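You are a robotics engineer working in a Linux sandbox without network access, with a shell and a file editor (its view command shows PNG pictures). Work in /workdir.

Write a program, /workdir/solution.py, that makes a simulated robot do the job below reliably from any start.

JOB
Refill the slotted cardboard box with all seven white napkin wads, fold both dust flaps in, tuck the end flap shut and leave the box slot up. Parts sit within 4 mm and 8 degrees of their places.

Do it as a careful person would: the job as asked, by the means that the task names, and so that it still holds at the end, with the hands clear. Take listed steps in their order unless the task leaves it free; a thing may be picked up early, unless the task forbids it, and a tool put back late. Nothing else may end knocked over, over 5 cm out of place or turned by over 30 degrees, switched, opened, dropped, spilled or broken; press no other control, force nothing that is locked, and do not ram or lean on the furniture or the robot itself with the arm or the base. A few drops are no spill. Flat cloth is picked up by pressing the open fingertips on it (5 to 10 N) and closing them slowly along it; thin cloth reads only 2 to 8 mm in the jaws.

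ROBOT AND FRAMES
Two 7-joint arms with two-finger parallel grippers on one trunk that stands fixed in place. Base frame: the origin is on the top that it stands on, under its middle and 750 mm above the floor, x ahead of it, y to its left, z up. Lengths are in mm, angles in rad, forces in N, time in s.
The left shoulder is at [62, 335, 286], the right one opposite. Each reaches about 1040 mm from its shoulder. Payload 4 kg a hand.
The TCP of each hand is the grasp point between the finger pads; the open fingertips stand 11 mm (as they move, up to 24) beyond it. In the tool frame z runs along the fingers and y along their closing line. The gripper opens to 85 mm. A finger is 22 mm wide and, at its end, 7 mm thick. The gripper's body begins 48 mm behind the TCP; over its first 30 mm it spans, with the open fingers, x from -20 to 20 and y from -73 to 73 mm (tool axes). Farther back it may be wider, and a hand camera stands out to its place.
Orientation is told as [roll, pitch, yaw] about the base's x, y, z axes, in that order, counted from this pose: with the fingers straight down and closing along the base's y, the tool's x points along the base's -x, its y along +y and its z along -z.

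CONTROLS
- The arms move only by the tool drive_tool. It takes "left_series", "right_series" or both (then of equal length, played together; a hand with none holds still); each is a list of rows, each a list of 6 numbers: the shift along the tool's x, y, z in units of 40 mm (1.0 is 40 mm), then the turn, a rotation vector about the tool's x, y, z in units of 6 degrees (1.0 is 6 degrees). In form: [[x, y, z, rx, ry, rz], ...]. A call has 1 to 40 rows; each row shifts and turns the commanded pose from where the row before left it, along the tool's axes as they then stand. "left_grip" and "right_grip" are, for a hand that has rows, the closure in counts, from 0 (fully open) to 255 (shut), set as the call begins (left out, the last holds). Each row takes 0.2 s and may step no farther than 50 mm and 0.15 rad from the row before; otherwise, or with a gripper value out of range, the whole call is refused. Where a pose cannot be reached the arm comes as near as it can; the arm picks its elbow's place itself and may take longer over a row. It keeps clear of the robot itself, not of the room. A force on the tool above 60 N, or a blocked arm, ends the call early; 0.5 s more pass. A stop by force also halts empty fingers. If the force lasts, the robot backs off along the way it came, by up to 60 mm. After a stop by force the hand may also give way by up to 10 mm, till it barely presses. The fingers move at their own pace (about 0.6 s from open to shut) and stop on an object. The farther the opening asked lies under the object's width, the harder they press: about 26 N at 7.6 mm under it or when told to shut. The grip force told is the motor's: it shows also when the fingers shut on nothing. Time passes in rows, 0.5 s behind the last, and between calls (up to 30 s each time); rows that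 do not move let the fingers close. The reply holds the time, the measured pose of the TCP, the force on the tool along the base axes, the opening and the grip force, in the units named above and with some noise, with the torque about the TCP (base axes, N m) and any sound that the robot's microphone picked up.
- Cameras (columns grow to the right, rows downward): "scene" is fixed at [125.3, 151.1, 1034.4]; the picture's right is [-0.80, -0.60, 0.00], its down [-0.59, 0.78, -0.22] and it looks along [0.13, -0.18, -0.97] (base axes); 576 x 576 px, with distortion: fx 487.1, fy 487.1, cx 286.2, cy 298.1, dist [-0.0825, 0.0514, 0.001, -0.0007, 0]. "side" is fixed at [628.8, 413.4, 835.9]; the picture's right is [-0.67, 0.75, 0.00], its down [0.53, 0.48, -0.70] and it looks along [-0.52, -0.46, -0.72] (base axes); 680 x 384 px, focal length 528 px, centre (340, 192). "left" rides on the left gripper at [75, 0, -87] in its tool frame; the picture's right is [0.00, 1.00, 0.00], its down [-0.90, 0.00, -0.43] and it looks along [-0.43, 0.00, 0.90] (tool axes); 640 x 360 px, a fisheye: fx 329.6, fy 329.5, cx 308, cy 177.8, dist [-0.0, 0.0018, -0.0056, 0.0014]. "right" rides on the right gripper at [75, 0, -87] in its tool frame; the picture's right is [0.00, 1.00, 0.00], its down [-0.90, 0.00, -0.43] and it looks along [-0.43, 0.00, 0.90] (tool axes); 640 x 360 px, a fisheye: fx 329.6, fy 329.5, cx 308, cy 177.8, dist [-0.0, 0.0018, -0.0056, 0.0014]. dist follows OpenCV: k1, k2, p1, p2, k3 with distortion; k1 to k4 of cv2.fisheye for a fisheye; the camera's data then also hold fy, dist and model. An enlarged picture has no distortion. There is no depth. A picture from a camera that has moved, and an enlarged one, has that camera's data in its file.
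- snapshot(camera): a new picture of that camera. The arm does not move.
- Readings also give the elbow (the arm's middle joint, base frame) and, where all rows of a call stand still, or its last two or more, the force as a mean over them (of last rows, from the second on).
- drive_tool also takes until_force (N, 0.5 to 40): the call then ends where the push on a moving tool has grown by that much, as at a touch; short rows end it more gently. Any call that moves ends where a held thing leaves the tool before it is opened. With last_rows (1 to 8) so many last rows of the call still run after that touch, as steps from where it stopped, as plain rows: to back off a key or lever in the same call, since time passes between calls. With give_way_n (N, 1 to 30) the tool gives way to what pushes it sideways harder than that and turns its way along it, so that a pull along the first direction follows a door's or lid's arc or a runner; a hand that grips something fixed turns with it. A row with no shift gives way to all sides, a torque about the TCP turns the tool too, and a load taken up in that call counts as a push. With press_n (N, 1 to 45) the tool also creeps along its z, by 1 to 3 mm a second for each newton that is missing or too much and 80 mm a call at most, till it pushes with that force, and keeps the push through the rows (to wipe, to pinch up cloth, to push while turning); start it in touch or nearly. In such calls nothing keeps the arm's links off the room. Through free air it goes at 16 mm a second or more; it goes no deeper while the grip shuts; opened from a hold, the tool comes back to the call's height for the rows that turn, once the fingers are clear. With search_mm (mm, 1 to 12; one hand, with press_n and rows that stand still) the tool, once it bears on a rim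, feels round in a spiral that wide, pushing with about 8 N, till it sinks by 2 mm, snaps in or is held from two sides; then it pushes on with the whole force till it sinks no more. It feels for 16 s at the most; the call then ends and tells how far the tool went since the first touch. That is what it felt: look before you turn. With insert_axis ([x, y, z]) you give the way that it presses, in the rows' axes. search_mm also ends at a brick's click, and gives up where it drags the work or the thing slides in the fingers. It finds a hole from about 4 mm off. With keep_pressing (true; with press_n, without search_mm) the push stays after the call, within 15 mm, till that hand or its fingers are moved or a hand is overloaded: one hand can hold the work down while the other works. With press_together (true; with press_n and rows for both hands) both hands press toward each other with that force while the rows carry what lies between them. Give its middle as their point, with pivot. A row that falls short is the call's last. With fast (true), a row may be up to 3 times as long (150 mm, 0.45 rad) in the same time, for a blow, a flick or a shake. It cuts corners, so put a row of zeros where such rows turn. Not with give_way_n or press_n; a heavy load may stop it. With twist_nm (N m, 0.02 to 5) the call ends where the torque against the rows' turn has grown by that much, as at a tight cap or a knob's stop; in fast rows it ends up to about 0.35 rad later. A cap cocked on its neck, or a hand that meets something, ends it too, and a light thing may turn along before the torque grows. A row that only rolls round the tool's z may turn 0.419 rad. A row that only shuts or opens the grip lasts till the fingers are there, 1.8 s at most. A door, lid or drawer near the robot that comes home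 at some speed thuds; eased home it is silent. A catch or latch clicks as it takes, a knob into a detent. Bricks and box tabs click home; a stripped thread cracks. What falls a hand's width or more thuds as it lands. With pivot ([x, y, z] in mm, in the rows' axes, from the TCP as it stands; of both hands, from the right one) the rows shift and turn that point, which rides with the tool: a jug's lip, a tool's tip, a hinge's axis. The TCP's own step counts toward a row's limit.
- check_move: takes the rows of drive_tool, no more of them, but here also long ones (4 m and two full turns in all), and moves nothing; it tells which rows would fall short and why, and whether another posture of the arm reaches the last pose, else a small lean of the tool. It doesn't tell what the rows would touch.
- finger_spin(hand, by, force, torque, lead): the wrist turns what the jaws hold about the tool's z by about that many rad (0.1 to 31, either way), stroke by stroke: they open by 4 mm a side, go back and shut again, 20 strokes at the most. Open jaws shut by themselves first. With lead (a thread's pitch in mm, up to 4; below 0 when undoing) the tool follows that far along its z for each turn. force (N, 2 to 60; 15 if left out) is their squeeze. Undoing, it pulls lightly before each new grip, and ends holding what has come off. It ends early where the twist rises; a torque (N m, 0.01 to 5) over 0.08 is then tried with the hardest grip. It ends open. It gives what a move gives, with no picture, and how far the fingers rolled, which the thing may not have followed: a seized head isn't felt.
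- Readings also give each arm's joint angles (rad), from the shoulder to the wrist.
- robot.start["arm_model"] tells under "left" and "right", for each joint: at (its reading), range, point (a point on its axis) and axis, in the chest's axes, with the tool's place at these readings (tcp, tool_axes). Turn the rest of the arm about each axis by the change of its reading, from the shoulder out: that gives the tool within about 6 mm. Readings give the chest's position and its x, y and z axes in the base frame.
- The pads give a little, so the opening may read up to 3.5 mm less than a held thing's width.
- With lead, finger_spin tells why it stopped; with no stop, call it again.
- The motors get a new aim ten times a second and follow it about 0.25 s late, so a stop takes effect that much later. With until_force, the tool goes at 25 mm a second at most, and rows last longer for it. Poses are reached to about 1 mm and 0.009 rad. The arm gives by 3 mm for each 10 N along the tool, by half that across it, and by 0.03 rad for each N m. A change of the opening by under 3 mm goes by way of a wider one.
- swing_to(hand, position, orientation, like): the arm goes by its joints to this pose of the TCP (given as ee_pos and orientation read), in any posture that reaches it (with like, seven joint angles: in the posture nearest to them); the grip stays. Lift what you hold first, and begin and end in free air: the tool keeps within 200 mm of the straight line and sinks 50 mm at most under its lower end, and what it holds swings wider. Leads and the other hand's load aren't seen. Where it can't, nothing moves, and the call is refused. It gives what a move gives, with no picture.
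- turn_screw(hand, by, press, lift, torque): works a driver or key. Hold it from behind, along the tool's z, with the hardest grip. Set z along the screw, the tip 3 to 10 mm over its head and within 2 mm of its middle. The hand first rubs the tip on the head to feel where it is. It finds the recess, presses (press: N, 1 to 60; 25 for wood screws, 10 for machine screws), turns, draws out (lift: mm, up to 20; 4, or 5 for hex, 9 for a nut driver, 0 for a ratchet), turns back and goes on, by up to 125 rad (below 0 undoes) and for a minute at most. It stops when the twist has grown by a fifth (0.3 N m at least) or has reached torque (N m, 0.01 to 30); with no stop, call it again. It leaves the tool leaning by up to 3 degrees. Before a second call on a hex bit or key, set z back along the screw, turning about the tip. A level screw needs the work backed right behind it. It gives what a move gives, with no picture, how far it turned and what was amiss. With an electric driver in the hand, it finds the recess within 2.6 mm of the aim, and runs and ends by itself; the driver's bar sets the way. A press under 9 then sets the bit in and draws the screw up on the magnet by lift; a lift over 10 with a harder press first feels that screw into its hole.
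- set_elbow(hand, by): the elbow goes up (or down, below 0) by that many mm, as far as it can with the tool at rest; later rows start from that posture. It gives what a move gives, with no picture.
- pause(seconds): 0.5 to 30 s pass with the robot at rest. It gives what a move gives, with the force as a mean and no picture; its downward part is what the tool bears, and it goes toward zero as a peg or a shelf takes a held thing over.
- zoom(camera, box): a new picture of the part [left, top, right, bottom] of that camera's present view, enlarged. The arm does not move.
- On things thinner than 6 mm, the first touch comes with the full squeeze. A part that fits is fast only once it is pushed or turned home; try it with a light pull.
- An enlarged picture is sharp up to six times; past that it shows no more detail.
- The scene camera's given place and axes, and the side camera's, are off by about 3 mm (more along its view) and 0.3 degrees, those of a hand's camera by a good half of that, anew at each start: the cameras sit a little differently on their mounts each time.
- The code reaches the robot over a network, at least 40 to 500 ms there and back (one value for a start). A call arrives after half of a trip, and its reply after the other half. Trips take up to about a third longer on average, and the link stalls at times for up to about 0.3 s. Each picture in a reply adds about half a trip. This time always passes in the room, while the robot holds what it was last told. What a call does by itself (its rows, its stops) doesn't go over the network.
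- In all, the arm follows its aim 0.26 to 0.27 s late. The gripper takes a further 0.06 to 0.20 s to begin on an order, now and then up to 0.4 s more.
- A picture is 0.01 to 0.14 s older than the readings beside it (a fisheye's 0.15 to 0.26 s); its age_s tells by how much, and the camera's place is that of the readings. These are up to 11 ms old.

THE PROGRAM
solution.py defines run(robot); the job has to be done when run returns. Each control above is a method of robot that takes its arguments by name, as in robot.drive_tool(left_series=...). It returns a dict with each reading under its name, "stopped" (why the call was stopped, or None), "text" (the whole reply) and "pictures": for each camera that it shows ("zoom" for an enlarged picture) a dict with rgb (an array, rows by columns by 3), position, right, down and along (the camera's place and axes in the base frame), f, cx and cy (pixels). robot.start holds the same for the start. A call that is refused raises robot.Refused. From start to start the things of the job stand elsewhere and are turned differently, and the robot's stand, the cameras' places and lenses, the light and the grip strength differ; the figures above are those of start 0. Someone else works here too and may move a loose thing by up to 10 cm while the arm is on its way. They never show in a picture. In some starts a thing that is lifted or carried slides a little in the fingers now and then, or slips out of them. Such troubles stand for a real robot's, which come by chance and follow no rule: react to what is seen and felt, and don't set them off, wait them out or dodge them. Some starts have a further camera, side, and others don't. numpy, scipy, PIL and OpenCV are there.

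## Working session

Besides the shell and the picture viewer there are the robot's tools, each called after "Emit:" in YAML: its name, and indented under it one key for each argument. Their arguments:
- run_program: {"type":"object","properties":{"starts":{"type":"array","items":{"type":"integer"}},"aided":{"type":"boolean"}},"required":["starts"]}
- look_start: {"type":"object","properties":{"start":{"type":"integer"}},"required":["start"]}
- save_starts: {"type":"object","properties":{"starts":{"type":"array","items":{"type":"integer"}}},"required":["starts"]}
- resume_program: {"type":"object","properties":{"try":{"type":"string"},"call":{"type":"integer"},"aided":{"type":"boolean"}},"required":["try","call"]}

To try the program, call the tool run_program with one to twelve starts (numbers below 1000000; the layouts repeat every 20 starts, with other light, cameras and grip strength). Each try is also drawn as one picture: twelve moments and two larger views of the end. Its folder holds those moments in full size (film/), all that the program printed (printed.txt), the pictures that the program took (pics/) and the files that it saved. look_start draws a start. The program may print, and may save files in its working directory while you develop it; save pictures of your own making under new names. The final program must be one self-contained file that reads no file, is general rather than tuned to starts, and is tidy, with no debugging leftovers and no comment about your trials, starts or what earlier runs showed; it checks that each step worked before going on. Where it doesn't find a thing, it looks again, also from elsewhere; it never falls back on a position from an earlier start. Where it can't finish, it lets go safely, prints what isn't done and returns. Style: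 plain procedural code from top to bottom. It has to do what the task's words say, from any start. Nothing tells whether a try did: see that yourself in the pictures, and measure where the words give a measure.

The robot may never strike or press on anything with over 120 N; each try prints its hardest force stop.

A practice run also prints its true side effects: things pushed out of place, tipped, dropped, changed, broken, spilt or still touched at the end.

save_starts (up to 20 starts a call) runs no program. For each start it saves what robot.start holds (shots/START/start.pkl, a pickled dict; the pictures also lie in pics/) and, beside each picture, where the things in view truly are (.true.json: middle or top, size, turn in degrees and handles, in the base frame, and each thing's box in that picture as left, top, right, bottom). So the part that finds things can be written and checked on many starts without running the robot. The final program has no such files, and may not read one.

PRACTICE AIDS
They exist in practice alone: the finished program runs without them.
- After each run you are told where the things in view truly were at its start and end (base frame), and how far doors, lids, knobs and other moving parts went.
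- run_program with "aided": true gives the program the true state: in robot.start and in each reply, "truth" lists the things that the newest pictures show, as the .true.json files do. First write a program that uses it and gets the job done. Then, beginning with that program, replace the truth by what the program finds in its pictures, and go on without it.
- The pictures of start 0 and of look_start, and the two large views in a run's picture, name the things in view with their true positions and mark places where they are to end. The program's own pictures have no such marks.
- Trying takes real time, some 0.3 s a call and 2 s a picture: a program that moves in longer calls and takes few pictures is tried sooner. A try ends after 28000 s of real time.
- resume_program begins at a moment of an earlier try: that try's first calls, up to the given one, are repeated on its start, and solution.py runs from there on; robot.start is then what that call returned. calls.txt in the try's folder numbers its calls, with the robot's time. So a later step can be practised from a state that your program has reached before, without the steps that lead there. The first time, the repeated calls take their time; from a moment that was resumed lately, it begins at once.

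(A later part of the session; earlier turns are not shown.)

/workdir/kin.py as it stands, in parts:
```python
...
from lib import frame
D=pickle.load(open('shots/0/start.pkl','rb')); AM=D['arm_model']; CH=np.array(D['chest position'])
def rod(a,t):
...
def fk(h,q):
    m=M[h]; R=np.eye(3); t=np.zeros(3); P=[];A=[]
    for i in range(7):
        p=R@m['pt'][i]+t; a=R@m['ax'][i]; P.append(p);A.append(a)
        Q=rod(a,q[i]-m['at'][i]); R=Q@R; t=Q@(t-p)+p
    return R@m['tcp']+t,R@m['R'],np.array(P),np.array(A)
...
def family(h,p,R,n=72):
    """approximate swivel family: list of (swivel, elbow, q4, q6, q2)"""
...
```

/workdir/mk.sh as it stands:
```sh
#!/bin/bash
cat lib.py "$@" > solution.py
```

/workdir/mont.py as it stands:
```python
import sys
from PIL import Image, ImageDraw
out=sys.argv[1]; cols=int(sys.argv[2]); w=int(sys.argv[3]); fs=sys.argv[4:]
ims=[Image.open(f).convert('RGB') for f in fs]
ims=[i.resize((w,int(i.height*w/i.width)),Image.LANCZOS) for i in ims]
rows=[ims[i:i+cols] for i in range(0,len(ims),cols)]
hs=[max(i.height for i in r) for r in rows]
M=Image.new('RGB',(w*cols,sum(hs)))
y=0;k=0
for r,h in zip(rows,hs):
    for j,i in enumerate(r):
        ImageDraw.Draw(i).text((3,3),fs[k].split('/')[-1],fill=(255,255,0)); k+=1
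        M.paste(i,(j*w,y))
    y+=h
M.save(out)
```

```bash
cd /workdir; cat > lib.py <<'E'
import numpy as np, cv2
from scipy.spatial.transform import Rotation as Rot
R0 = np.diag([-1.0, 1.0, -1.0])
X, Y, Z = np.eye(3)
S = {}
CMD = {}

def note(r):
    S.update(r)
    return r

def begin(robot):
    note(robot.start)
    S['cams'] = robot.start.get('pictures')
    for h in ('left', 'right'): CMD[h] = pose(h)

def pose(hand):
    return np.array(S[hand + '_ee_pos'], float), Rot.from_euler('xyz', S[hand + '_orientation']).as_matrix() @ R0

def rpy(R):
    return [float(v) for v in Rot.from_matrix(R @ R0).as_euler('xyz')]

def unit(v):
    return np.array(v, float) / np.linalg.norm(v)

def turn(axis, deg):
    return Rot.from_rotvec(unit(axis) * np.radians(deg)).as_matrix()

def frame(z, y):
    z = unit(z); y = unit(np.array(y, float) - z * (np.array(y, float) @ z))
    return np.column_stack([np.cross(y, z), y, z])

def frame_x(z, x):
    return frame(z, np.cross(z, x))

def rows_to(p0, Ra, p1, Rb, step=40.0, turn=0.13):
    rv = Rot.from_matrix(Ra.T @ Rb).as_rotvec()
    n = max(1, int(np.ceil(max(np.linalg.norm(p1 - p0) / step, np.linalg.norm(rv) / turn))))
    rows = []
    for i in range(n):
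        Ri = Ra @ Rot.from_rotvec(rv * i / n).as_matrix()
        rows.append([*(Ri.T @ (p1 - p0) / n / 40.0), *(rv / n / np.radians(6))])
    return [[float(v) for v in r] for r in rows]

def path_rows(hand, pts, step=40.0, turn=0.13, start=None):
    p, R = start or CMD[hand]
    rows = []
    for q, Q in pts:
        q = np.array(q, float); Q = R if Q is None else Q
        rows += rows_to(p, R, q, Q, step, turn)
        p, R = q, Q
    return rows, (p, R)

def extra(r):
    return ' | '.join(l for l in r['text'].split('\n') if not l.startswith(('left_', 'right_', 'chest', 'time_s', 'truth')) and 'joints allow' not in l)

def show(hand, r, end=None):
    p, R = pose(hand)
    e = '' if end is None else 'err %s %.3f' % ((p - end[0]).round(1), Rot.from_matrix(R.T @ end[1]).magnitude())
    print(hand[0], 't=%.1f' % S['time_s'], p.round(1), e, 'F', S[hand + '_ft_force'], 'gap', S[hand + '_finger_gap'], S[hand + '_grasp_force'], ('q %s' % np.round(S[hand + '_joint angles'], 1).tolist()) if S.get('showq') else '', r['stopped'] or '', extra(r))

def go(robot, hand, pts, grip=None, step=40.0, turn=0.13, rest=1, **kw):
    rows, end = path_rows(hand, pts, step, turn)
    rows += [[0.0] * 6] * rest
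    ok = True
    while rows and ok:
        a = {hand + '_series': rows[:40]}
        if grip is not None: a[hand + '_grip'] = int(grip)
        r = note(robot.drive_tool(**a, **kw))
        rows = rows[40:]
        ok = not r['stopped'] and 'out of reach' not in r['text']
    CMD[hand] = end if ok else pose(hand)
    show(hand, r, end)
    return ok

def swing(robot, hand, p, R, like=None):
    a = {} if like is None else {'like': [float(v) for v in like]}
    try: r = note(robot.swing_to(hand=hand, position=[float(v) for v in p], orientation=rpy(R), **a))
    except robot.Refused as e:
        print('swing refused', e); return False
    CMD[hand] = (np.array(p, float), R)
    show(hand, r, CMD[hand])
    return True

def project(pic, P):
    P = np.atleast_2d(np.array(P, float)) - pic['position']
    x, y, z = P @ pic['right'], P @ pic['down'], P @ pic['along']
    if pic.get('model') == 'fisheye':
        r = np.hypot(x, y) + 1e-9; t = np.arctan2(r, z); k = pic['dist']
        td = t * (1 + k[0] * t**2 + k[1] * t**4 + k[2] * t**6 + k[3] * t**8)
        u, v = x * td / r, y * td / r
    else:
        u, v = x / z, y / z
        if pic.get('model') == 'radial':
            k1, k2, p1, p2, k3 = pic['dist']; r2 = u * u + v * v
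            g = 1 + k1 * r2 + k2 * r2**2 + k3 * r2**3
            u, v = u * g + 2 * p1 * u * v + p2 * (r2 + 2 * u * u), v * g + p1 * (r2 + 2 * v * v) + 2 * p2 * u * v
    return np.column_stack([pic['cx'] + pic['f'] * u, pic['cy'] + pic.get('fy', pic['f']) * v])

def tell(things, wads=False):
    out = {t['name']: t for t in things}
    b = out.get('slotted cardboard box')
    print('   TRUTH', b and (b['centre'], b['yaw'], b['tilt']), {k[:5]: out[k]['now'] for k in sorted(out) if 'now' in out[k]})
    if wads: print('      ', [(t['centre'], t['yaw'], t['tilt']) for t in things if 'wad' in t['name']])

def zoom_at(robot, cam, P, half, wads=False):
    if not S.get('cams') or cam not in S['cams']:
        S['cams'] = dict(S.get('cams') or {}, **robot.snapshot(camera=cam)['pictures'])
    u, v = project(S['cams'][cam], P)[0]
    r = robot.zoom(camera=cam, box=[int(u - half), int(v - half), int(u + half), int(v + half)])
    if 'truth' in r: tell(r['truth'], wads)
    return r

def snap(robot, cam, wads=False):
    r = robot.snapshot(camera=cam)
    if 'truth' in r: tell(r['truth'], wads)
    return r

def still(robot, hand, grip, n=4):
    r = note(robot.drive_tool(**{hand + '_series': [[0] * 6] * n, hand + '_grip': int(grip)}))
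    show(hand, r)
    return r

def counts(gap):
    return int(np.clip(round(255 * (1 - gap / 85.0)), 0, 255))
E
cat > setup.py <<'E'

TH = np.radians(50); AH = unit([-0.6, -0.8, 0])
A = AH * np.cos(TH) + Z * np.sin(TH); N = -AH * np.sin(TH) + Z * np.cos(TH); W = np.cross(N, A)
LT = np.array([330, 230, 85.0])
MO = LT + 154 * A - 90 * N
def M(a, w, n): return MO + a * A + w * W + n * N

def take_box(robot, C=np.array([180, 80, 0.])):
    a = np.radians(87.8); L = np.array([np.cos(a), np.sin(a), 0])
    RL = frame(-Z, L)
    go(robot, 'left', [([400, 150, 300], RL), (C + 65 * L + 150 * Z, RL)], grip=counts(70))
    go(robot, 'left', [(C + 65 * L + 90 * Z, RL)], step=10)
    still(robot, 'left', 255, 6)
    go(robot, 'left', [(C + 65 * L + 120 * Z, RL), ([330, 220, 120], frame(-Z, -AH)), (LT, frame(-N, -A))], step=20, turn=0.08)
E
cat > e3.py <<'E'

def run(robot):
    begin(robot); S['showq']=1
    take_box(robot)
    print(A,W,N,MO)
    zoom_at(robot,'scene',M(0,0,40),90)
    zoom_at(robot,'side',M(0,0,40),90)
    snap(robot,'left')
    RR=frame_x(-A,N)
    go(robot,'right',[([450,-200,330],None),(M(150,0,50),RR)],grip=255)
    snap(robot,'right')
E
./mk.sh setup.py e3.py; cat > last.sh <<'E'
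#!/bin/bash
d=$(ls -d runs/* | tail -1); echo $d; cat $d/printed.txt | cut -c1-${3:-330}; python3 mont.py v/a.png ${1:-3} ${2:-560} $(ls $d/pics/*.png | grep -v '/000_')
E
chmod +x last.sh
```

```text
(no output)
```

Emit:
run_program:
  starts: [1]
  aided: true

```text
start 1: the program ran to its end; ended at 19 s after 9 calls; force stops 0; side effects: napkin box is still touched; picture: runs/004_start1/film.png
truly, at the start (base frame, mm): slotted cardboard box middle [180.0, 80.0, 41.0], turned 88.0 degrees; white napkin wad middle [402.0, -305.0, 61.0], turned 77.0 degrees; white napkin wad middle [361.0, -296.0, 61.0], turned 77.0 degrees; white napkin wad middle [320.0, -286.0, 61.0], turned 77.0 degrees; white napkin wad middle [279.0, -277.0, 61.0], turned 77.0 degrees; white napkin wad middle [238.0, -267.0, 61.0], turned 77.0 degrees; white napkin wad middle [197.0, -257.0, 61.0], turned 77.0 degrees; white napkin wad middle [156.0, -248.0, 61.0], turned 77.0 degrees; front dust flap middle [243.0, -28.0, 39.0], turned to 111.0 degrees (shut 0.0, open 120.0); wooden peg rack middle [279.0, -277.0, 28.0], turned 77.0 degrees; tuck tab middle [174.0, -79.0, 46.0], turned to 45.0 degrees (shut 0.0, open 80.0)
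truly, at the end (base frame, mm): slotted cardboard box middle [285.0, 167.0, 104.0], turned 53.0 degrees; white napkin wad middle [402.0, -305.0, 61.0], turned 77.0 degrees; white napkin wad middle [361.0, -296.0, 61.0], turned 77.0 degrees; white napkin wad middle [320.0, -286.0, 61.0], turned 77.0 degrees; white napkin wad middle [279.0, -277.0, 61.0], turned 77.0 degrees; white napkin wad middle [238.0, -267.0, 61.0], turned 77.0 degrees; white napkin wad middle [197.0, -257.0, 61.0], turned 77.0 degrees; white napkin wad middle [156.0, -248.0, 61.0], turned 77.0 degrees; rear dust flap middle [189.0, 152.0, 184.0], turned to 110.5 degrees (shut 0.0, open 120.0); front dust flap middle [297.0, 72.0, 184.0], turned to 110.5 degrees (shut 0.0, open 120.0); box end flap middle [227.0, 90.0, 186.0], turned to 62.0 degrees (shut 0.0, open 90.0); tuck tab middle [225.0, 88.0, 228.0], turned to 45.0 degrees (shut 0.0, open 80.0); wooden peg rack middle [279.0, -277.0, 28.0], turned 77.0 degrees
truly, parts that move: front dust flap turns from 0 (shut) to 120 (open) degrees: 111 at the start, 110.5 to 111 on the way, 110.5 at the end; tuck tab turns from 0 (shut) to 80 (open) degrees: 45 at the start, 45 to 45 on the way, 45 at the end; rear dust flap turns from 0 (shut) to 120 (open) degrees: 111.1 at the start, 110.5 to 111.1 on the way, 110.5 at the end; box end flap turns from 0 (shut) to 90 (open) degrees: 61.4 at the start, 61.4 to 62 on the way, 62 at the end
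l t=3.3 [184.4 145.9 148.4] err [ 1.9  0.9 -1.6] 0.002 F [-0.2, 0.2, 0.2] gap 70.4 0.0 q [0.6, 0.1, -0.4, 2.4, 0.1, 0.7, 2.1]  
l t=5.5 [181.7 145.1  89. ] err [-0.8  0.1 -1. ] 0.001 F [-0.4, 0.6, 0.4] gap 70.4 0.1 q [0.7, 0.3, -0.3, 2.5, 0.3, 0.4, 1.9]  
l t=7.8 [181.9 145.   89.2]  F [-0.5, 0.4, 0.8] gap 47.9 27.0 q [0.7, 0.3, -0.3, 2.5, 0.3, 0.4, 1.9]  
l t=13.3 [331.5 230.9  84.9] err [ 1.5  0.9 -0.1] 0.003 F [-0.5, 0.7, -0.2] gap 47.9 26.5 q [-0.9, 1.5, -1.4, 1.9, 0.7, 1.2, 3.1]  
[-0.38567257 -0.51423009  0.76604444] [ 8.00000000e-01 -6.00000000e-01  2.77555756e-17] [0.45962667 0.61283555 0.64278761] [229.24002494  95.65336658 145.11995937]
   TRUTH ([285.0, 167.0, 104.0], 53.0, 50) {'box e': 62.0, 'front': 110.6, 'rear ': 110.6, 'tuck ': 45.0}
   TRUTH ([285.0, 167.0, 104.0], 53.0, 50) {'box e': 62.0, 'front': 110.6, 'rear ': 110.6, 'tuck ': 45.0}
   TRUTH ([285.0, 167.0, 104.0], 53.0, 50) {'box e': 62.0, 'front': 110.6, 'rear ': 110.6, 'tuck ': 45.0}
r t=18.1 [ 375.3 -130.8  318.7] err [ 180.9 -180.    26.5] 1.635 F [-0.3, -0.3, -0.2] gap 0.1 19.6 q [1.3, 0.9, 2.1, 1.8, -1.0, 2.0, -3.1]  right hand out of reach, approached as far as the arm can: row 14 (row 14: joint 6, 7 at its end (1 is at the shoulder); short by 20.0 mm and 0.122 rad)
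   TRUTH ([285.0, 167.0, 104.0], 53.0, 50) {'box e': 62.0, 'front': 110.5, 'rear ': 110.5, 'tuck ': 45.0}
```

```bash
cd /workdir; ./last.sh 2 640
```

```text
runs/004_start1
l t=3.3 [184.4 145.9 148.4] err [ 1.9  0.9 -1.6] 0.002 F [-0.2, 0.2, 0.2] gap 70.4 0.0 q [0.6, 0.1, -0.4, 2.4, 0.1, 0.7, 2.1]  
l t=5.5 [181.7 145.1  89. ] err [-0.8  0.1 -1. ] 0.001 F [-0.4, 0.6, 0.4] gap 70.4 0.1 q [0.7, 0.3, -0.3, 2.5, 0.3, 0.4, 1.9]  
l t=7.8 [181.9 145.   89.2]  F [-0.5, 0.4, 0.8] gap 47.9 27.0 q [0.7, 0.3, -0.3, 2.5, 0.3, 0.4, 1.9]  
l t=13.3 [331.5 230.9  84.9] err [ 1.5  0.9 -0.1] 0.003 F [-0.5, 0.7, -0.2] gap 47.9 26.5 q [-0.9, 1.5, -1.4, 1.9, 0.7, 1.2, 3.1]  
[-0.38567257 -0.51423009  0.76604444] [ 8.00000000e-01 -6.00000000e-01  2.77555756e-17] [0.45962667 0.61283555 0.64278761] [229.24002494  95.65336658 145.11995937]
   TRUTH ([285.0, 167.0, 104.0], 53.0, 50) {'box e': 62.0, 'front': 110.6, 'rear ': 110.6, 'tuck ': 45.0}
   TRUTH ([285.0, 167.0, 104.0], 53.0, 50) {'box e': 62.0, 'front': 110.6, 'rear ': 110.6, 'tuck ': 45.0}
   TRUTH ([285.0, 167.0, 104.0], 53.0, 50) {'box e': 62.0, 'front': 110.6, 'rear ': 110.6, 'tuck ': 45.0}
r t=18.1 [ 375.3 -130.8  318.7] err [ 180.9 -180.    26.5] 1.635 F [-0.3, -0.3, -0.2] gap 0.1 19.6 q [1.3, 0.9, 2.1, 1.8, -1.0, 2.0, -3.1]  right hand out of reach, approached as far as the arm can: row 14 (row 14: joint 6, 7 at its end (1 is at the shoulder); short by 20.0 mm and 0.122 rad)
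   TRUTH ([285.0, 167.0, 104.0], 53.0, 50) {'box e': 62.0, 'front': 110.5, 'rear ': 110.5, 'tuck ': 45.0}
```

View /workdir/v/a.png

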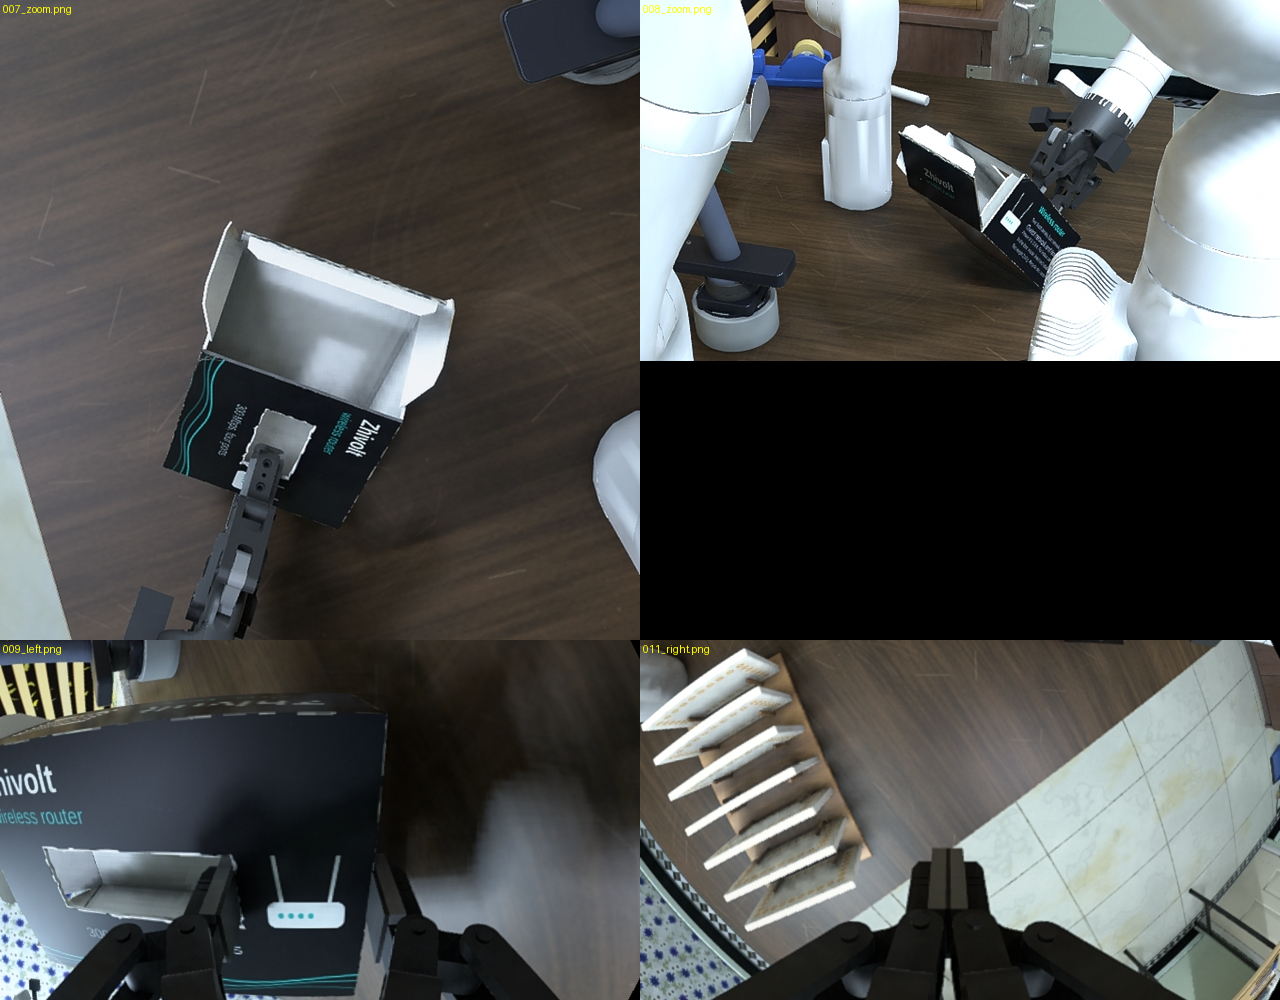

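```bash
cd /workdir; python3 -c "
import pickle,numpy as np
for s in range(20):
    d=pickle.load(open(f'shots/{s}/start.pkl','rb'))
    print(s,np.round(d['left_joint angles'],1),np.round(d['right_joint angles'],1),d['right_elbow'], d['pictures']['scene']['f'])
"
cat >> kin.py <<'E'

def allik(h,p,R,n=24):
    """joint solutions round the swivel circle, all branches with q4>0"""
    w,d,f=family(h,p,R,n); out=[]; m=M[h]
    _,_,P0,A0=fk(h,np.zeros(7)); _,Rz,_,_=fk(h,np.zeros(7))
    sh=m['pt'][1].copy(); sh[:2]=m['pt'][0][:2]
    def ang(a,u,v):
        u=u-a*(a@u); v=v-a*(a@v); return np.arctan2(a@np.cross(u,v),u@v)
    for s,e,q4,q6,q2 in f:
        if q4>2.53 or q6>2.04 or q2>2.19: continue
        for s2 in (1,-1):
          for s6 in (1,-1):
            q=np.zeros(7); q[1]=s2*q2; q[3]=q4; q[5]=s6*q6
            for j,(idx,tg) in {0:(2,e-sh),2:(4,w-e),4:(6,R[:,2])}.items():
                _,RR,P,A=fk(h,q); sg=np.sign(A0[idx][2])
                q[j]=ang(A[j],sg*A[idx],tg)
            _,RR,P,A=fk(h,q); q[6]=ang(A[6],RR[:,0],R[:,0])
            if np.all(np.abs(q[[0,2,4,6]])<3.05): out.append((s,e,q))
    return out
E
python3 -c "
from kin import *
from lib import *
exec(open('setup.py').read().replace('def M(','def MM('))
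np.set_printoptions(precision=1,suppress=True,linewidth=200)
def pr(name,h,p,R):
    print(name, p, 'd',family(h,p,R)[1].round())
    for s,e,q in allik(h,p,R):
        if e[2]>300 and q[1]>0 and e[0]>-150: print('   %.0f'%np.degrees(s),e.round(),q, 'post %.0f'%np.hypot(*e[:2]))
f=np.radians(35)
for nm,c,yaw in [('near5',[164,-253,61],89),('near0',[136,-152,61],92),('near12',[204,-307,61],108),('far1',[402,-305,61],77)]:
    a=np.radians(yaw); e=np.array([np.cos(a),np.sin(a),0])
    pr(nm,'right',np.array(c)+e*57+Z*35,frame_x(-e*np.sin(f)-Z*np.cos(f),Z))
pr('insert','right',MM(60,35,70),frame_x(-A*np.sin(f)-W*np.cos(f),W))
"

```

```text
0 [ 0.3  0.7 -0.3  0.9  0.2  1.5  2.5] [-0.7  0.6 -1.3  1.6  0.6  1.4  2.5] [224.1, -482.1, 642.4] 487.1
1 [ 0.6  0.5 -0.2  0.9  0.1  1.7  2.4] [ 0.1  0.4  0.8  1.4 -0.3  1.5 -2.5] [218.9, -315.9, 677.0] 423.2
2 [ 0.6  0.5 -0.2  0.9  0.1  1.7  2.4] [ 0.2  0.6  0.9  1.3 -0.4  1.4 -2.5] [295.4, -297.9, 634.7] 401.4
3 [ 0.5  0.2 -0.3  1.4  0.1  1.5  2.4] [ 2.2 -0.5  1.4  1.6  0.5  1.6  2.3] [175.7, -470.8, 665.3] 516.6
4 [ 0.6  0.4 -0.1  1.1  0.   1.6  2.5] [ 0.3  0.3  0.9  1.6 -0.2  1.3 -2.6] [187.7, -295.5, 685.6] 697.3
5 [ 0.6  0.6 -0.2  0.9  0.1  1.7  2.4] [ 0.   0.2  0.6  1.5 -0.1  1.5 -2.5] [150.9, -335.6, 696.6] 534.7
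6 [ 0.8  0.7  0.1  0.7 -0.1  1.8  2.4] [ 0.7  0.5  1.4  1.7 -0.5  1.4 -2.3] [214.2, -214.9, 660.7] 510.2
7 [ 0.4  0.4 -0.3  1.2  0.1  1.6  2.5] [ 1.9 -0.6  1.3  1.7  0.6  1.7  2.5] [141.6, -553.4, 633.6] 470.9
8 [ 0.4  0.4 -0.3  1.1  0.1  1.6  2.4] [ 2.  -0.7  1.3  1.7  0.7  1.6  2.4] [178.6, -561.3, 619.7] 509.0
9 [ 0.7  0.7 -0.2  0.7  0.1  1.8  2.3] [-0.5  0.3  0.3  1.4 -0.1  1.4 -2.4] [177.7, -403.2, 681.7] 680.4
10 [ 0.4  0.7 -0.3  0.9  0.2  1.6  2.5] [ 0.   0.1  0.5  1.6 -0.   1.5 -2.6] [102.6, -335.7, 704.1] 522.5
11 [ 0.3  0.6 -0.5  1.   0.3  1.6  2.5] [ 0.4  0.5  1.1  1.3 -0.4  1.6 -2.5] [247.6, -258.0, 656.4] 588.8
12 [ 0.5  0.7 -0.3  0.9  0.2  1.6  2.5] [ 0.5  0.3  1.   1.7 -0.3  1.3 -2.5] [188.1, -276.7, 685.3] 612.1
13 [ 0.4  0.4 -0.3  1.2  0.1  1.6  2.5] [ 0.6  0.3  1.   1.7 -0.2  1.3 -2.7] [161.9, -275.5, 690.9] 599.9
14 [ 0.6  0.5 -0.2  0.9  0.1  1.7  2.4] [-0.5  0.4  0.3  1.4 -0.1  1.3 -2.4] [207.0, -412.0, 673.0] 594.7
15 [ 0.8  0.6  0.1  0.9 -0.1  1.7  2.5] [ 1.9 -0.6  1.3  1.7  0.6  1.6  2.5] [143.2, -562.9, 628.4] 632.8
16 [ 0.8  0.5  0.1  0.9 -0.   1.7  2.4] [ 0.5  0.4  1.1  1.6 -0.4  1.4 -2.5] [221.4, -240.6, 665.1] 558.1
17 [ 0.5  0.7 -0.1  1.   0.   1.5  2.5] [ 2.  -0.7  1.3  1.7  0.7  1.6  2.4] [182.0, -559.6, 619.9] 440.9
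18 [ 0.5  0.7 -0.3  0.9  0.2  1.6  2.5] [ 0.5  0.3  1.1  1.5 -0.3  1.6 -2.5] [172.8, -280.6, 687.3] 488.4
19 [ 0.6  0.7 -0.1  0.8  0.1  1.6  2.5] [-0.1  0.4  0.7  1.3 -0.2  1.5 -2.4] [210.8, -352.4, 678.1] 441.7
near5 [ 165. -196.   96.] d 336.0
   -90 [-141.   36.  340.] [ 2.1  1.4  1.7  2.2 -0.8  1.5 -1.4] post 146
   -90 [-141.   36.  340.] [ 2.1  1.4  1.7  2.2  2.4 -1.5  1.7] post 146
   -75 [-136.   18.  419.] [ 2.1  1.2  1.5  2.2 -0.7  1.3 -1.6] post 138
   -75 [-136.   18.  419.] [ 2.1  1.2  1.5  2.2  2.4 -1.3  1.5] post 138
   -60 [-112.   -6.  492.] [ 2.1  1.1  1.3  2.2 -0.6  1.2 -1.8] post 112
   -60 [-112.   -6.  492.] [ 2.1  1.1  1.3  2.2  2.5 -1.2  1.3] post 112
   -45 [-69. -34. 555.] [ 2.   0.9  1.1  2.2 -0.4  1.  -2.1] post 77
   -45 [-69. -34. 555.] [ 2.   0.9  1.1  2.2  2.7 -1.   1.1] post 77
   -30 [-12. -64. 603.] [ 1.8  0.7  0.8  2.2 -0.2  1.  -2.4] post 65
   -30 [-12. -64. 603.] [ 1.8  0.7  0.8  2.2  2.9 -1.   0.8] post 65
   -15 [ 57. -94. 634.] [ 1.6  0.6  0.5  2.2 -0.   0.9 -2.7] post 110
   0 [ 132. -122.  644.] [ 1.2  0.6  0.   2.2  0.2  1.  -3. ] post 180
   0 [ 132. -122.  644.] [ 1.2  0.6  0.   2.2 -2.9 -1.   0.1] post 180
   15 [ 209. -146.  634.] [ 0.9  0.6 -0.5  2.2  0.4  1.   3. ] post 255
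   15 [ 209. -146.  634.] [ 0.9  0.6 -0.5  2.2 -2.7 -1.  -0.2] post 255
   30 [ 281. -165.  603.] [ 0.6  0.7 -0.8  2.2  0.6  1.2  2.7] post 326
   30 [ 281. -165.  603.] [ 0.6  0.7 -0.8  2.2 -2.6 -1.2 -0.4] post 326
   45 [ 345. -177.  555.] [ 0.5  0.9 -1.1  2.2  0.7  1.3  2.5] post 388
   45 [ 345. -177.  555.] [ 0.5  0.9 -1.1  2.2 -2.4 -1.3 -0.6] post 388
   60 [ 396. -182.  492.] [ 0.4  1.1 -1.3  2.2  0.8  1.5  2.3] post 435
   60 [ 396. -182.  492.] [ 0.4  1.1 -1.3  2.2 -2.4 -1.5 -0.8] post 435
   75 [ 430. -179.  419.] [ 0.4  1.2 -1.5  2.2  0.8  1.7  2.1] post 465
   75 [ 430. -179.  419.] [ 0.4  1.2 -1.5  2.2 -2.3 -1.7 -1. ] post 465
   90 [ 445. -168.  340.] [ 0.4  1.4 -1.7  2.2  0.8  1.9  2. ] post 475
   90 [ 445. -168.  340.] [ 0.4  1.4 -1.7  2.2 -2.3 -1.9 -1.2] post 475
near0 [134. -95.  96.] d 423.0
   -60 [-143.  -14.  475.] [ 2.1  1.1  1.3  1.9 -0.6  1.4 -2.1] post 144
   -60 [-143.  -14.  475.] [ 2.1  1.1  1.3  1.9  2.5 -1.4  1.1] post 144
   -45 [-99. -31. 535.] [ 2.1  0.9  1.1  1.9 -0.5  1.3 -2.3] post 104
   -45 [-99. -31. 535.] [ 2.1  0.9  1.1  1.9  2.7 -1.3  0.9] post 104
   -30 [-41. -48. 581.] [ 1.9  0.8  0.8  1.9 -0.3  1.2 -2.5] post 63
   -30 [-41. -48. 581.] [ 1.9  0.8  0.8  1.9  2.9 -1.2  0.6] post 63
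   -15 [ 28. -63. 609.] [ 1.7  0.7  0.4  1.9 -0.1  1.1 -2.8] post 69
   0 [102. -77. 619.] [ 1.4  0.7 -0.   1.9  0.1  1.1 -3. ] post 127
   0 [102. -77. 619.] [ 1.4  0.7 -0.   1.9 -3.  -1.1  0.1] post 127
   15 [176. -88. 609.] [ 1.1  0.7 -0.4  1.9  0.3  1.2  3. ] post 197
   15 [176. -88. 609.] [ 1.1  0.7 -0.4  1.9 -2.8 -1.2 -0.1] post 197
   30 [246. -95. 581.] [ 0.9  0.8 -0.8  1.9  0.5  1.3  2.8] post 264
   30 [246. -95. 581.] [ 0.9  0.8 -0.8  1.9 -2.6 -1.3 -0.4] post 264
   45 [307. -98. 535.] [ 0.8  0.9 -1.1  1.9  0.6  1.4  2.6] post 322
   45 [307. -98. 535.] [ 0.8  0.9 -1.1  1.9 -2.5 -1.4 -0.6] post 322
   60 [354. -96. 475.] [ 0.7  1.1 -1.3  1.9  0.8  1.6  2.4] post 367
   60 [354. -96. 475.] [ 0.7  1.1 -1.3  1.9 -2.4 -1.6 -0.8] post 367
   75 [384. -90. 406.] [ 0.6  1.3 -1.5  1.9  0.8  1.8  2.2] post 395
   75 [384. -90. 406.] [ 0.6  1.3 -1.5  1.9 -2.3 -1.8 -0.9] post 395
   90 [396. -81. 332.] [ 0.6  1.5 -1.7  1.9  0.9  1.9  2. ] post 404
   90 [396. -81. 332.] [ 0.6  1.5 -1.7  1.9 -2.3 -1.9 -1.1] post 404
near12 [ 186.4 -252.8   96. ] d 264.0
   -60 [-136.  -30.  506.] [ 2.1  1.   1.4  2.5 -0.6  0.9 -1.5] post 139
   -60 [-136.  -30.  506.] [ 2.1  1.   1.4  2.5  2.5 -0.9  1.7] post 139
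   -45 [-92. -59. 569.] [ 2.1  0.8  1.2  2.5 -0.4  0.7 -1.8] post 109
   -45 [-92. -59. 569.] [ 2.1  0.8  1.2  2.5  2.8 -0.7  1.3] post 109
   -30 [-33. -88. 617.] [ 1.9  0.7  0.9  2.5 -0.1  0.7 -2.2] post 94
   -30 [-33. -88. 617.] [ 1.9  0.7  0.9  2.5  3.  -0.7  0.9] post 94
   -15 [  37. -117.  648.] [ 1.7  0.5  0.5  2.5  0.2  0.7 -2.6] post 123
   -15 [  37. -117.  648.] [ 1.7  0.5  0.5  2.5 -2.9 -0.7  0.5] post 123
   0 [ 115. -142.  658.] [ 1.3  0.5  0.   2.5  0.5  0.8 -3. ] post 182
   0 [ 115. -142.  658.] [ 1.3  0.5  0.   2.5 -2.7 -0.8  0.2] post 182
   15 [ 193. -162.  648.] [ 0.9  0.5 -0.5  2.5  0.7  0.9  3. ] post 252
   15 [ 193. -162.  648.] [ 0.9  0.5 -0.5  2.5 -2.5 -0.9 -0.1] post 252
   30 [ 268. -176.  617.] [ 0.6  0.7 -0.9  2.5  0.8  1.1  2.8] post 321
   30 [ 268. -176.  617.] [ 0.6  0.7 -0.9  2.5 -2.4 -1.1 -0.4] post 321
   45 [ 334. -182.  569.] [ 0.5  0.8 -1.2  2.5  0.8  1.3  2.6] post 381
   45 [ 334. -182.  569.] [ 0.5  0.8 -1.2  2.5 -2.3 -1.3 -0.6] post 381
   60 [ 386. -181.  506.] [ 0.4  1.  -1.4  2.5  0.9  1.5  2.4] post 427
   60 [ 386. -181.  506.] [ 0.4  1.  -1.4  2.5 -2.3 -1.5 -0.7] post 427
   75 [ 422. -172.  432.] [ 0.4  1.2 -1.6  2.5  0.8  1.7  2.2] post 455
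   75 [ 422. -172.  432.] [ 0.4  1.2 -1.6  2.5 -2.3 -1.7 -0.9] post 455
   90 [ 437. -156.  353.] [ 0.4  1.4 -1.8  2.5  0.8  1.9  2. ] post 464
   90 [ 437. -156.  353.] [ 0.4  1.4 -1.8  2.5 -2.4 -1.9 -1.1] post 464
far1 [ 414.8 -249.5   96. ] d 473.0
   -90 [178.  72. 329.] [ 1.3  1.5  1.7  1.8 -0.9  1.5 -1.3] post 192
   -90 [178.  72. 329.] [ 1.3  1.5  1.7  1.8  2.3 -1.5  1.8] post 192
   -75 [175.  59. 399.] [ 1.3  1.3  1.5  1.8 -0.7  1.3 -1.5] post 185
   -75 [175.  59. 399.] [ 1.3  1.3  1.5  1.8  2.4 -1.3  1.7] post 185
   -60 [183.  31. 464.] [ 1.2  1.1  1.2  1.8 -0.5  1.2 -1.7] post 185
   -60 [183.  31. 464.] [ 1.2  1.1  1.2  1.8  2.6 -1.2  1.5] post 185
   -45 [200. -10. 521.] [ 1.2  1.   1.   1.8 -0.3  1.1 -1.9] post 200
   -45 [200. -10. 521.] [ 1.2  1.   1.   1.8  2.9 -1.1  1.2] post 200
   -30 [225. -61. 564.] [ 1.   0.8  0.7  1.8 -0.   1.1 -2.2] post 233
   -15 [ 258. -119.  591.] [ 0.8  0.8  0.4  1.8  0.2  1.1 -2.4] post 284
   -15 [ 258. -119.  591.] [ 0.8  0.8  0.4  1.8 -2.9 -1.1  0.7] post 284
   0 [ 295. -179.  600.] [ 0.6  0.7 -0.   1.8  0.5  1.2 -2.7] post 345
   0 [ 295. -179.  600.] [ 0.6  0.7 -0.   1.8 -2.7 -1.2  0.5] post 345
   15 [ 335. -238.  591.] [ 0.3  0.8 -0.4  1.8  0.7  1.3 -2.9] post 411
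   15 [ 335. -238.  591.] [ 0.3  0.8 -0.4  1.8 -2.5 -1.3  0.3] post 411
   30 [ 373. -292.  564.] [ 0.1  0.8 -0.7  1.8  0.8  1.4 -3. ] post 474
   30 [ 373. -292.  564.] [ 0.1  0.8 -0.7  1.8 -2.3 -1.4  0.1] post 474
   45 [ 409. -336.  521.] [-0.   1.  -1.   1.8 -2.2 -1.6 -0. ] post 529
   60 [ 439. -369.  464.] [-0.1  1.1 -1.2  1.8  1.1  1.8  3. ] post 573
   60 [ 439. -369.  464.] [-0.1  1.1 -1.2  1.8 -2.1 -1.8 -0.2] post 573
   75 [ 461. -387.  399.] [-0.1  1.3 -1.5  1.8  1.2  2.   2.9] post 602
   75 [ 461. -387.  399.] [-0.1  1.3 -1.5  1.8 -2.  -2.  -0.3] post 602
insert [266.3  86.7 236.1] d 392.0
   -45 [180. -32. 557.] [ 1.2  0.9  1.1  2.1 -1.6  1.9  0.3] post 182
   -45 [180. -32. 557.] [ 1.2  0.9  1.1  2.1  1.6 -1.9 -2.8] post 182
   -30 [198. -92. 604.] [ 1.   0.7  0.8  2.1 -1.5  1.7  0.3] post 219
   -30 [198. -92. 604.] [ 1.   0.7  0.8  2.1  1.7 -1.7 -2.8] post 219
   -15 [ 225. -159.  633.] [ 0.8  0.6  0.5  2.1 -1.4  1.4  0.3] post 276
   -15 [ 225. -159.  633.] [ 0.8  0.6  0.5  2.1  1.7 -1.4 -2.9] post 276
   0 [ 258. -229.  643.] [ 0.5  0.6  0.   2.1 -1.3  1.2  0.2] post 345
   0 [ 258. -229.  643.] [ 0.5  0.6  0.   2.1  1.8 -1.2 -2.9] post 345
   15 [ 295. -297.  633.] [ 0.1  0.6 -0.5  2.1 -1.2  1.   0.1] post 419
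   15 [ 295. -297.  633.] [ 0.1  0.6 -0.5  2.1  2.  -1.  -3. ] post 419
   30 [ 334. -358.  604.] [-0.1  0.7 -0.8  2.1 -1.   0.7 -0. ] post 490
   45 [ 371. -409.  557.] [-0.2  0.9 -1.1  2.1 -0.7  0.6 -0.3] post 552
   45 [ 371. -409.  557.] [-0.2  0.9 -1.1  2.1  2.4 -0.6  2.8] post 552
   60 [ 405. -445.  497.] [-0.3  1.  -1.4  2.1 -0.2  0.4 -0.8] post 602
   60 [ 405. -445.  497.] [-0.3  1.  -1.4  2.1  2.9 -0.4  2.4] post 602
   75 [ 433. -465.  426.] [-0.3  1.2 -1.5  2.1  0.4  0.5 -1.3] post 635
   75 [ 433. -465.  426.] [-0.3  1.2 -1.5  2.1 -2.7 -0.5  1.8] post 635
   90 [ 453. -466.  351.] [-0.3  1.4 -1.7  2.1  0.8  0.6 -1.7] post 650
   90 [ 453. -466.  351.] [-0.3  1.4 -1.7  2.1 -2.3 -0.6  1.4] post 650
```

```bash
cd /workdir; python3 - <<'E'
import pickle
D=pickle.load(open('shots/0/start.pkl','rb'))
open('am.py','w').write('AM0 = '+repr(D['arm_model'])+'\n')
E
cat >> lib.py <<'E'

ARM = {}
def learn_arms(model, chest):
    for h, m in model.items():
        ARM[h] = dict(at=np.array(m['at']), top=np.array(m['range'])[:, 1], point=np.array(m['point']) + chest,
                      axis=np.array([unit(a) for a in m['axis']]), tcp=np.array(m['tcp']) + chest, R=np.array(m['tool_axes']).T)

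def chain(hand, q):
    m = ARM[hand]; R = np.eye(3); t = np.zeros(3); P = []; A = []
    for i in range(7):
        p = R @ m['point'][i] + t; a = R @ m['axis'][i]; P.append(p); A.append(a)
        K = np.array([[0, -a[2], a[1]], [a[2], 0, -a[0]], [-a[1], a[0], 0]]); d = q[i] - m['at'][i]
        Q = np.eye(3) + np.sin(d) * K + (1 - np.cos(d)) * K @ K
        R = Q @ R; t = Q @ (t - p) + p
    return R @ m['tcp'] + t, R @ m['R'], np.array(P), np.array(A)

def twist(a, u, v):
    u = u - a * (a @ u); v = v - a * (a @ v)
    return np.arctan2(a @ np.cross(u, v), u @ v)

def postures(hand, p, R, swivels=range(-90, 91, 15)):
    tip, _, P, A0 = chain(hand, np.zeros(7))
    sh = np.r_[P[0][:2], P[1][2]]; up, fore = P[3][2] - P[1][2], P[5][2] - P[3][2]
    w = p - (tip[2] - P[5][2]) * R[:, 2]; d = np.linalg.norm(w - sh); out = []
    if not abs(up - fore) < d < up + fore: return out
    u = (w - sh) / d; c = (up**2 - fore**2 + d * d) / (2 * d); r = np.sqrt(up**2 - c * c)
    top = unit(Z - u * u[2])
    for s in np.radians(list(swivels)):
        e = sh + u * c + r * (np.cos(s) * top + np.sin(s) * np.cross(u, top))
        a, b = unit(e - sh), unit(w - e)
        for sign in (1, -1):
            q = np.array([0, np.arccos(a[2]), 0, np.arccos(a @ b), 0, sign * np.arccos(b @ R[:, 2]), 0])
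            for j, aim in ((0, a), (2, b), (4, R[:, 2])):
                A = chain(hand, q)[3]
                q[j] = twist(A[j], np.sign(A0[j + 2][2]) * A[j + 2], aim)
            _, Q, _, A = chain(hand, q)
            q[6] = twist(A[6], Q[:, 0], R[:, 0])
            out.append((q, e))
    return out

def best_posture(hand, p, R, wrist=None):
    best = None
    for q, e in postures(hand, p, R):
        room = ARM[hand]['top'] - np.abs(q)
        if room.min() < 0.01 or (wrist and q[5] * wrist < 0): continue
        cost = (1 / (room + 0.15) ** 2).sum() + (400 / max(np.hypot(*e[:2]) - 60, 1)) ** 2 + (max(0, 600 - e[2]) / 100) ** 2 + 0.5 / (abs(q[5]) + 0.1) ** 2
        if best is None or cost < best[0]: best = (cost, q)
    return best[1] if best else None

def reach(robot, hand, p, R, wrist=None):
    q = best_posture(hand, np.array(p, float), R, wrist)
    print('like', None if q is None else q.round(1))
    return swing(robot, hand, p, R, q)
E
sed -i "s/    for h in ('left', 'right'): CMD\[h\] = pose(h)/&\n    learn_arms(robot.start.get('arm_model', AM0), np.array(S['chest position']))/" lib.py
cat > mk.sh <<'E'
#!/bin/bash
cat am.py lib.py "$@" > solution.py
E
cat > e3.py <<'E'

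def tip(R, a, w, n): return (M(a, w, n) - 24 * R[:, 2], R)
def run(robot):
    begin(robot); S['showq']=1
    take_box(robot)
    f=np.radians(40)
    RR=frame_x(-A*np.cos(f)-N*np.sin(f),N)
    still(robot,'right',255,1)
    reach(robot,'right',*tip(RR,100,60,140))
    snap(robot,'right')
    S['showq']=0
    for sg in (1,-1):
        go(robot,'right',[tip(RR,60,95*sg,110)],step=15)
        go(robot,'right',[tip(RR,22,95*sg,55)],step=10)
        for a,w in [(22,62),(16,45),(7,38),(1,38),(-5,40)]:
            go(robot,'right',[tip(RR,a,w*sg,55)],step=4)
            snap(robot,'right')
        go(robot,'right',[tip(RR,25,30*sg,70),tip(RR,60,0,110)],step=10)
        snap(robot,'right')
    robot.pause(seconds=10)
    snap(robot,'right')
    zoom_at(robot,'side',M(20,0,40),60)
E
./mk.sh setup.py e3.py
```

```text
(no output)
```

Emit:
run_program:
  starts: [1]
  aided: true

```text
start 1: the program ran to its end; ended at 72 s after 38 calls; force stops 0; side effects: napkin box is still touched; picture: runs/005_start1/film.png
truly, at the start (base frame, mm): slotted cardboard box middle [180.0, 80.0, 41.0], turned 88.0 degrees; white napkin wad middle [402.0, -305.0, 61.0], turned 77.0 degrees; white napkin wad middle [361.0, -296.0, 61.0], turned 77.0 degrees; white napkin wad middle [320.0, -286.0, 61.0], turned 77.0 degrees; white napkin wad middle [279.0, -277.0, 61.0], turned 77.0 degrees; white napkin wad middle [238.0, -267.0, 61.0], turned 77.0 degrees; white napkin wad middle [197.0, -257.0, 61.0], turned 77.0 degrees; white napkin wad middle [156.0, -248.0, 61.0], turned 77.0 degrees; front dust flap middle [243.0, -28.0, 39.0], turned to 111.0 degrees (shut 0.0, open 120.0); wooden peg rack middle [279.0, -277.0, 28.0], turned 77.0 degrees; tuck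 tab middle [174.0, -79.0, 46.0], turned to 45.0 degrees (shut 0.0, open 80.0)
truly, at the end (base frame, mm): slotted cardboard box middle [284.0, 167.0, 105.0], turned 53.0 degrees; white napkin wad middle [402.0, -305.0, 61.0], turned 77.0 degrees; white napkin wad middle [361.0, -296.0, 61.0], turned 77.0 degrees; white napkin wad middle [320.0, -286.0, 61.0], turned 77.0 degrees; white napkin wad middle [279.0, -277.0, 61.0], turned 77.0 degrees; white napkin wad middle [238.0, -267.0, 61.0], turned 77.0 degrees; white napkin wad middle [197.0, -257.0, 61.0], turned 77.0 degrees; white napkin wad middle [156.0, -248.0, 61.0], turned 77.0 degrees; tuck tab middle [223.0, 86.0, 229.0], turned to 44.9 degrees (shut 0.0, open 80.0); box end flap middle [226.0, 89.0, 187.0], turned to 64.4 degrees (shut 0.0, open 90.0); rear dust flap middle [209.0, 144.0, 179.0], turned to 34.7 degrees (shut 0.0, open 120.0); front dust flap middle [283.0, 88.0, 179.0], turned to 34.7 degrees (shut 0.0, open 120.0); artificial rose bunch middle [-156.0, 195.0, 129.0], turned 90.0 degrees
truly, parts that move: front dust flap turns from 0 (shut) to 120 (open) degrees: 111 at the start, -30.3 to 111 on the way, 34.7 at the end; tuck tab turns from 0 (shut) to 80 (open) degrees: 45 at the start, 44.9 to 45 on the way, 44.9 at the end; rear dust flap turns from 0 (shut) to 120 (open) degrees: 111.1 at the start, -33.8 to 111.1 on the way, 34.7 at the end; box end flap turns from 0 (shut) to 90 (open) degrees: 61.4 at the start, 61.4 to 75 on the way, 64.4 at the end
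.0 21.6   
   TRUTH ([284.0, 167.0, 105.0], 53.0, 50) {'box e': 75.0, 'front': 23.3, 'rear ': 86.2, 'tuck ': 45.0}
r t=33.7 [281.4 102.  207.9] err [-0.8 -1.  -1.9] 0.004 F [0.5, 0.2, -0.4] gap 0.0 21.9   heard: thud
   TRUTH ([284.0, 167.0, 105.0], 53.0, 50) {'box e': 75.0, 'front': -0.5, 'rear ': 86.1, 'tuck ': 45.0}
r t=35.5 [284.1 104.8 204.8] err [-0.4 -1.2 -0.4] 0.004 F [-0.5, -0.6, 0.0] gap 0.0 21.6   
   TRUTH ([284.0, 167.0, 105.0], 53.0, 50) {'box e': 75.0, 'front': -14.1, 'rear ': 86.0, 'tuck ': 44.9}
r t=37.3 [288.4 106.8 200.8] err [-0.  -1.1  0.2] 0.004 F [0.0, 0.0, 1.1] gap 0.0 22.0   
   TRUTH ([284.0, 167.0, 105.0], 53.0, 50) {'box e': 75.0, 'front': -30.0, 'rear ': 85.9, 'tuck ': 44.9}
r t=40.9 [256.4 132.6 286.8] err [-0.3  0.4  1. ] 0.004 F [-0.6, -1.0, -0.2] gap 0.0 22.0   heard: thud
   TRUTH ([284.0, 167.0, 105.0], 53.0, 50) {'box e': 75.0, 'front': 34.6, 'rear ': 85.8, 'tuck ': 44.9}
r t=43.6 [181.4 191.4 285.5] err [ 0.7  2.2 -0.3] 0.004 F [-0.9, -0.1, 0.7] gap 0.0 21.3   
r t=46.0 [169.7 174.9 220.8] err [-0.3 -0.1 -0.5] 0.004 F [0.2, -0.2, -0.4] gap 0.0 21.7   
r t=48.8 [197.  156.2 223.1] err [0.6 1.  1.8] 0.004 F [0.0, 0.3, 0.2] gap 0.0 21.4   
   TRUTH ([284.0, 167.0, 105.0], 53.0, 50) {'box e': 73.9, 'front': 35.1, 'rear ': 67.9, 'tuck ': 44.9}
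r t=51.1 [213.1 149.4 216.3] err [ 0.8  1.3 -0.4] 0.004 F [0.2, 0.1, -0.1] gap 0.0 21.7   
   TRUTH ([284.0, 167.0, 105.0], 53.0, 50) {'box e': 64.5, 'front': 35.1, 'rear ': 23.7, 'tuck ': 44.9}
r t=53.1 [221.2 148.5 209.6] err [-0.2 -0.1 -0.2] 0.004 F [0.4, 0.6, -0.7] gap 0.0 21.8   
   TRUTH ([284.0, 167.0, 105.0], 53.0, 50) {'box e': 64.5, 'front': 35.0, 'rear ': 2.2, 'tuck ': 44.9}
r t=54.9 [223.5 152.6 205.4] err [-0.2  1.   0.2] 0.004 F [-0.4, -0.7, 0.6] gap 0.0 21.7   heard: thud
   TRUTH ([284.0, 167.0, 105.0], 53.0, 50) {'box e': 64.5, 'front': 35.0, 'rear ': -16.8, 'tuck ': 44.9}
r t=56.6 [223.7 156.  201.1] err [-0.7  0.1  0.5] 0.004 F [0.2, -0.3, 0.2] gap 0.0 22.0   
   TRUTH ([284.0, 167.0, 105.0], 53.0, 50) {'box e': 64.4, 'front': 34.9, 'rear ': -33.8, 'tuck ': 44.9}
r t=60.2 [256.8 133.9 286.9] err [0.1 1.7 1.1] 0.004 F [0.6, -0.2, 0.6] gap 0.0 21.7   heard: thud
   TRUTH ([284.0, 167.0, 105.0], 53.0, 50) {'box e': 64.4, 'front': 34.8, 'rear ': 34.6, 'tuck ': 44.9}
   TRUTH ([284.0, 167.0, 105.0], 53.0, 50) {'box e': 64.4, 'front': 34.7, 'rear ': 34.7, 'tuck ': 44.9}
   TRUTH ([284.0, 167.0, 105.0], 53.0, 50) {'box e': 64.4, 'front': 34.7, 'rear ': 34.7, 'tuck ': 44.9}
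```

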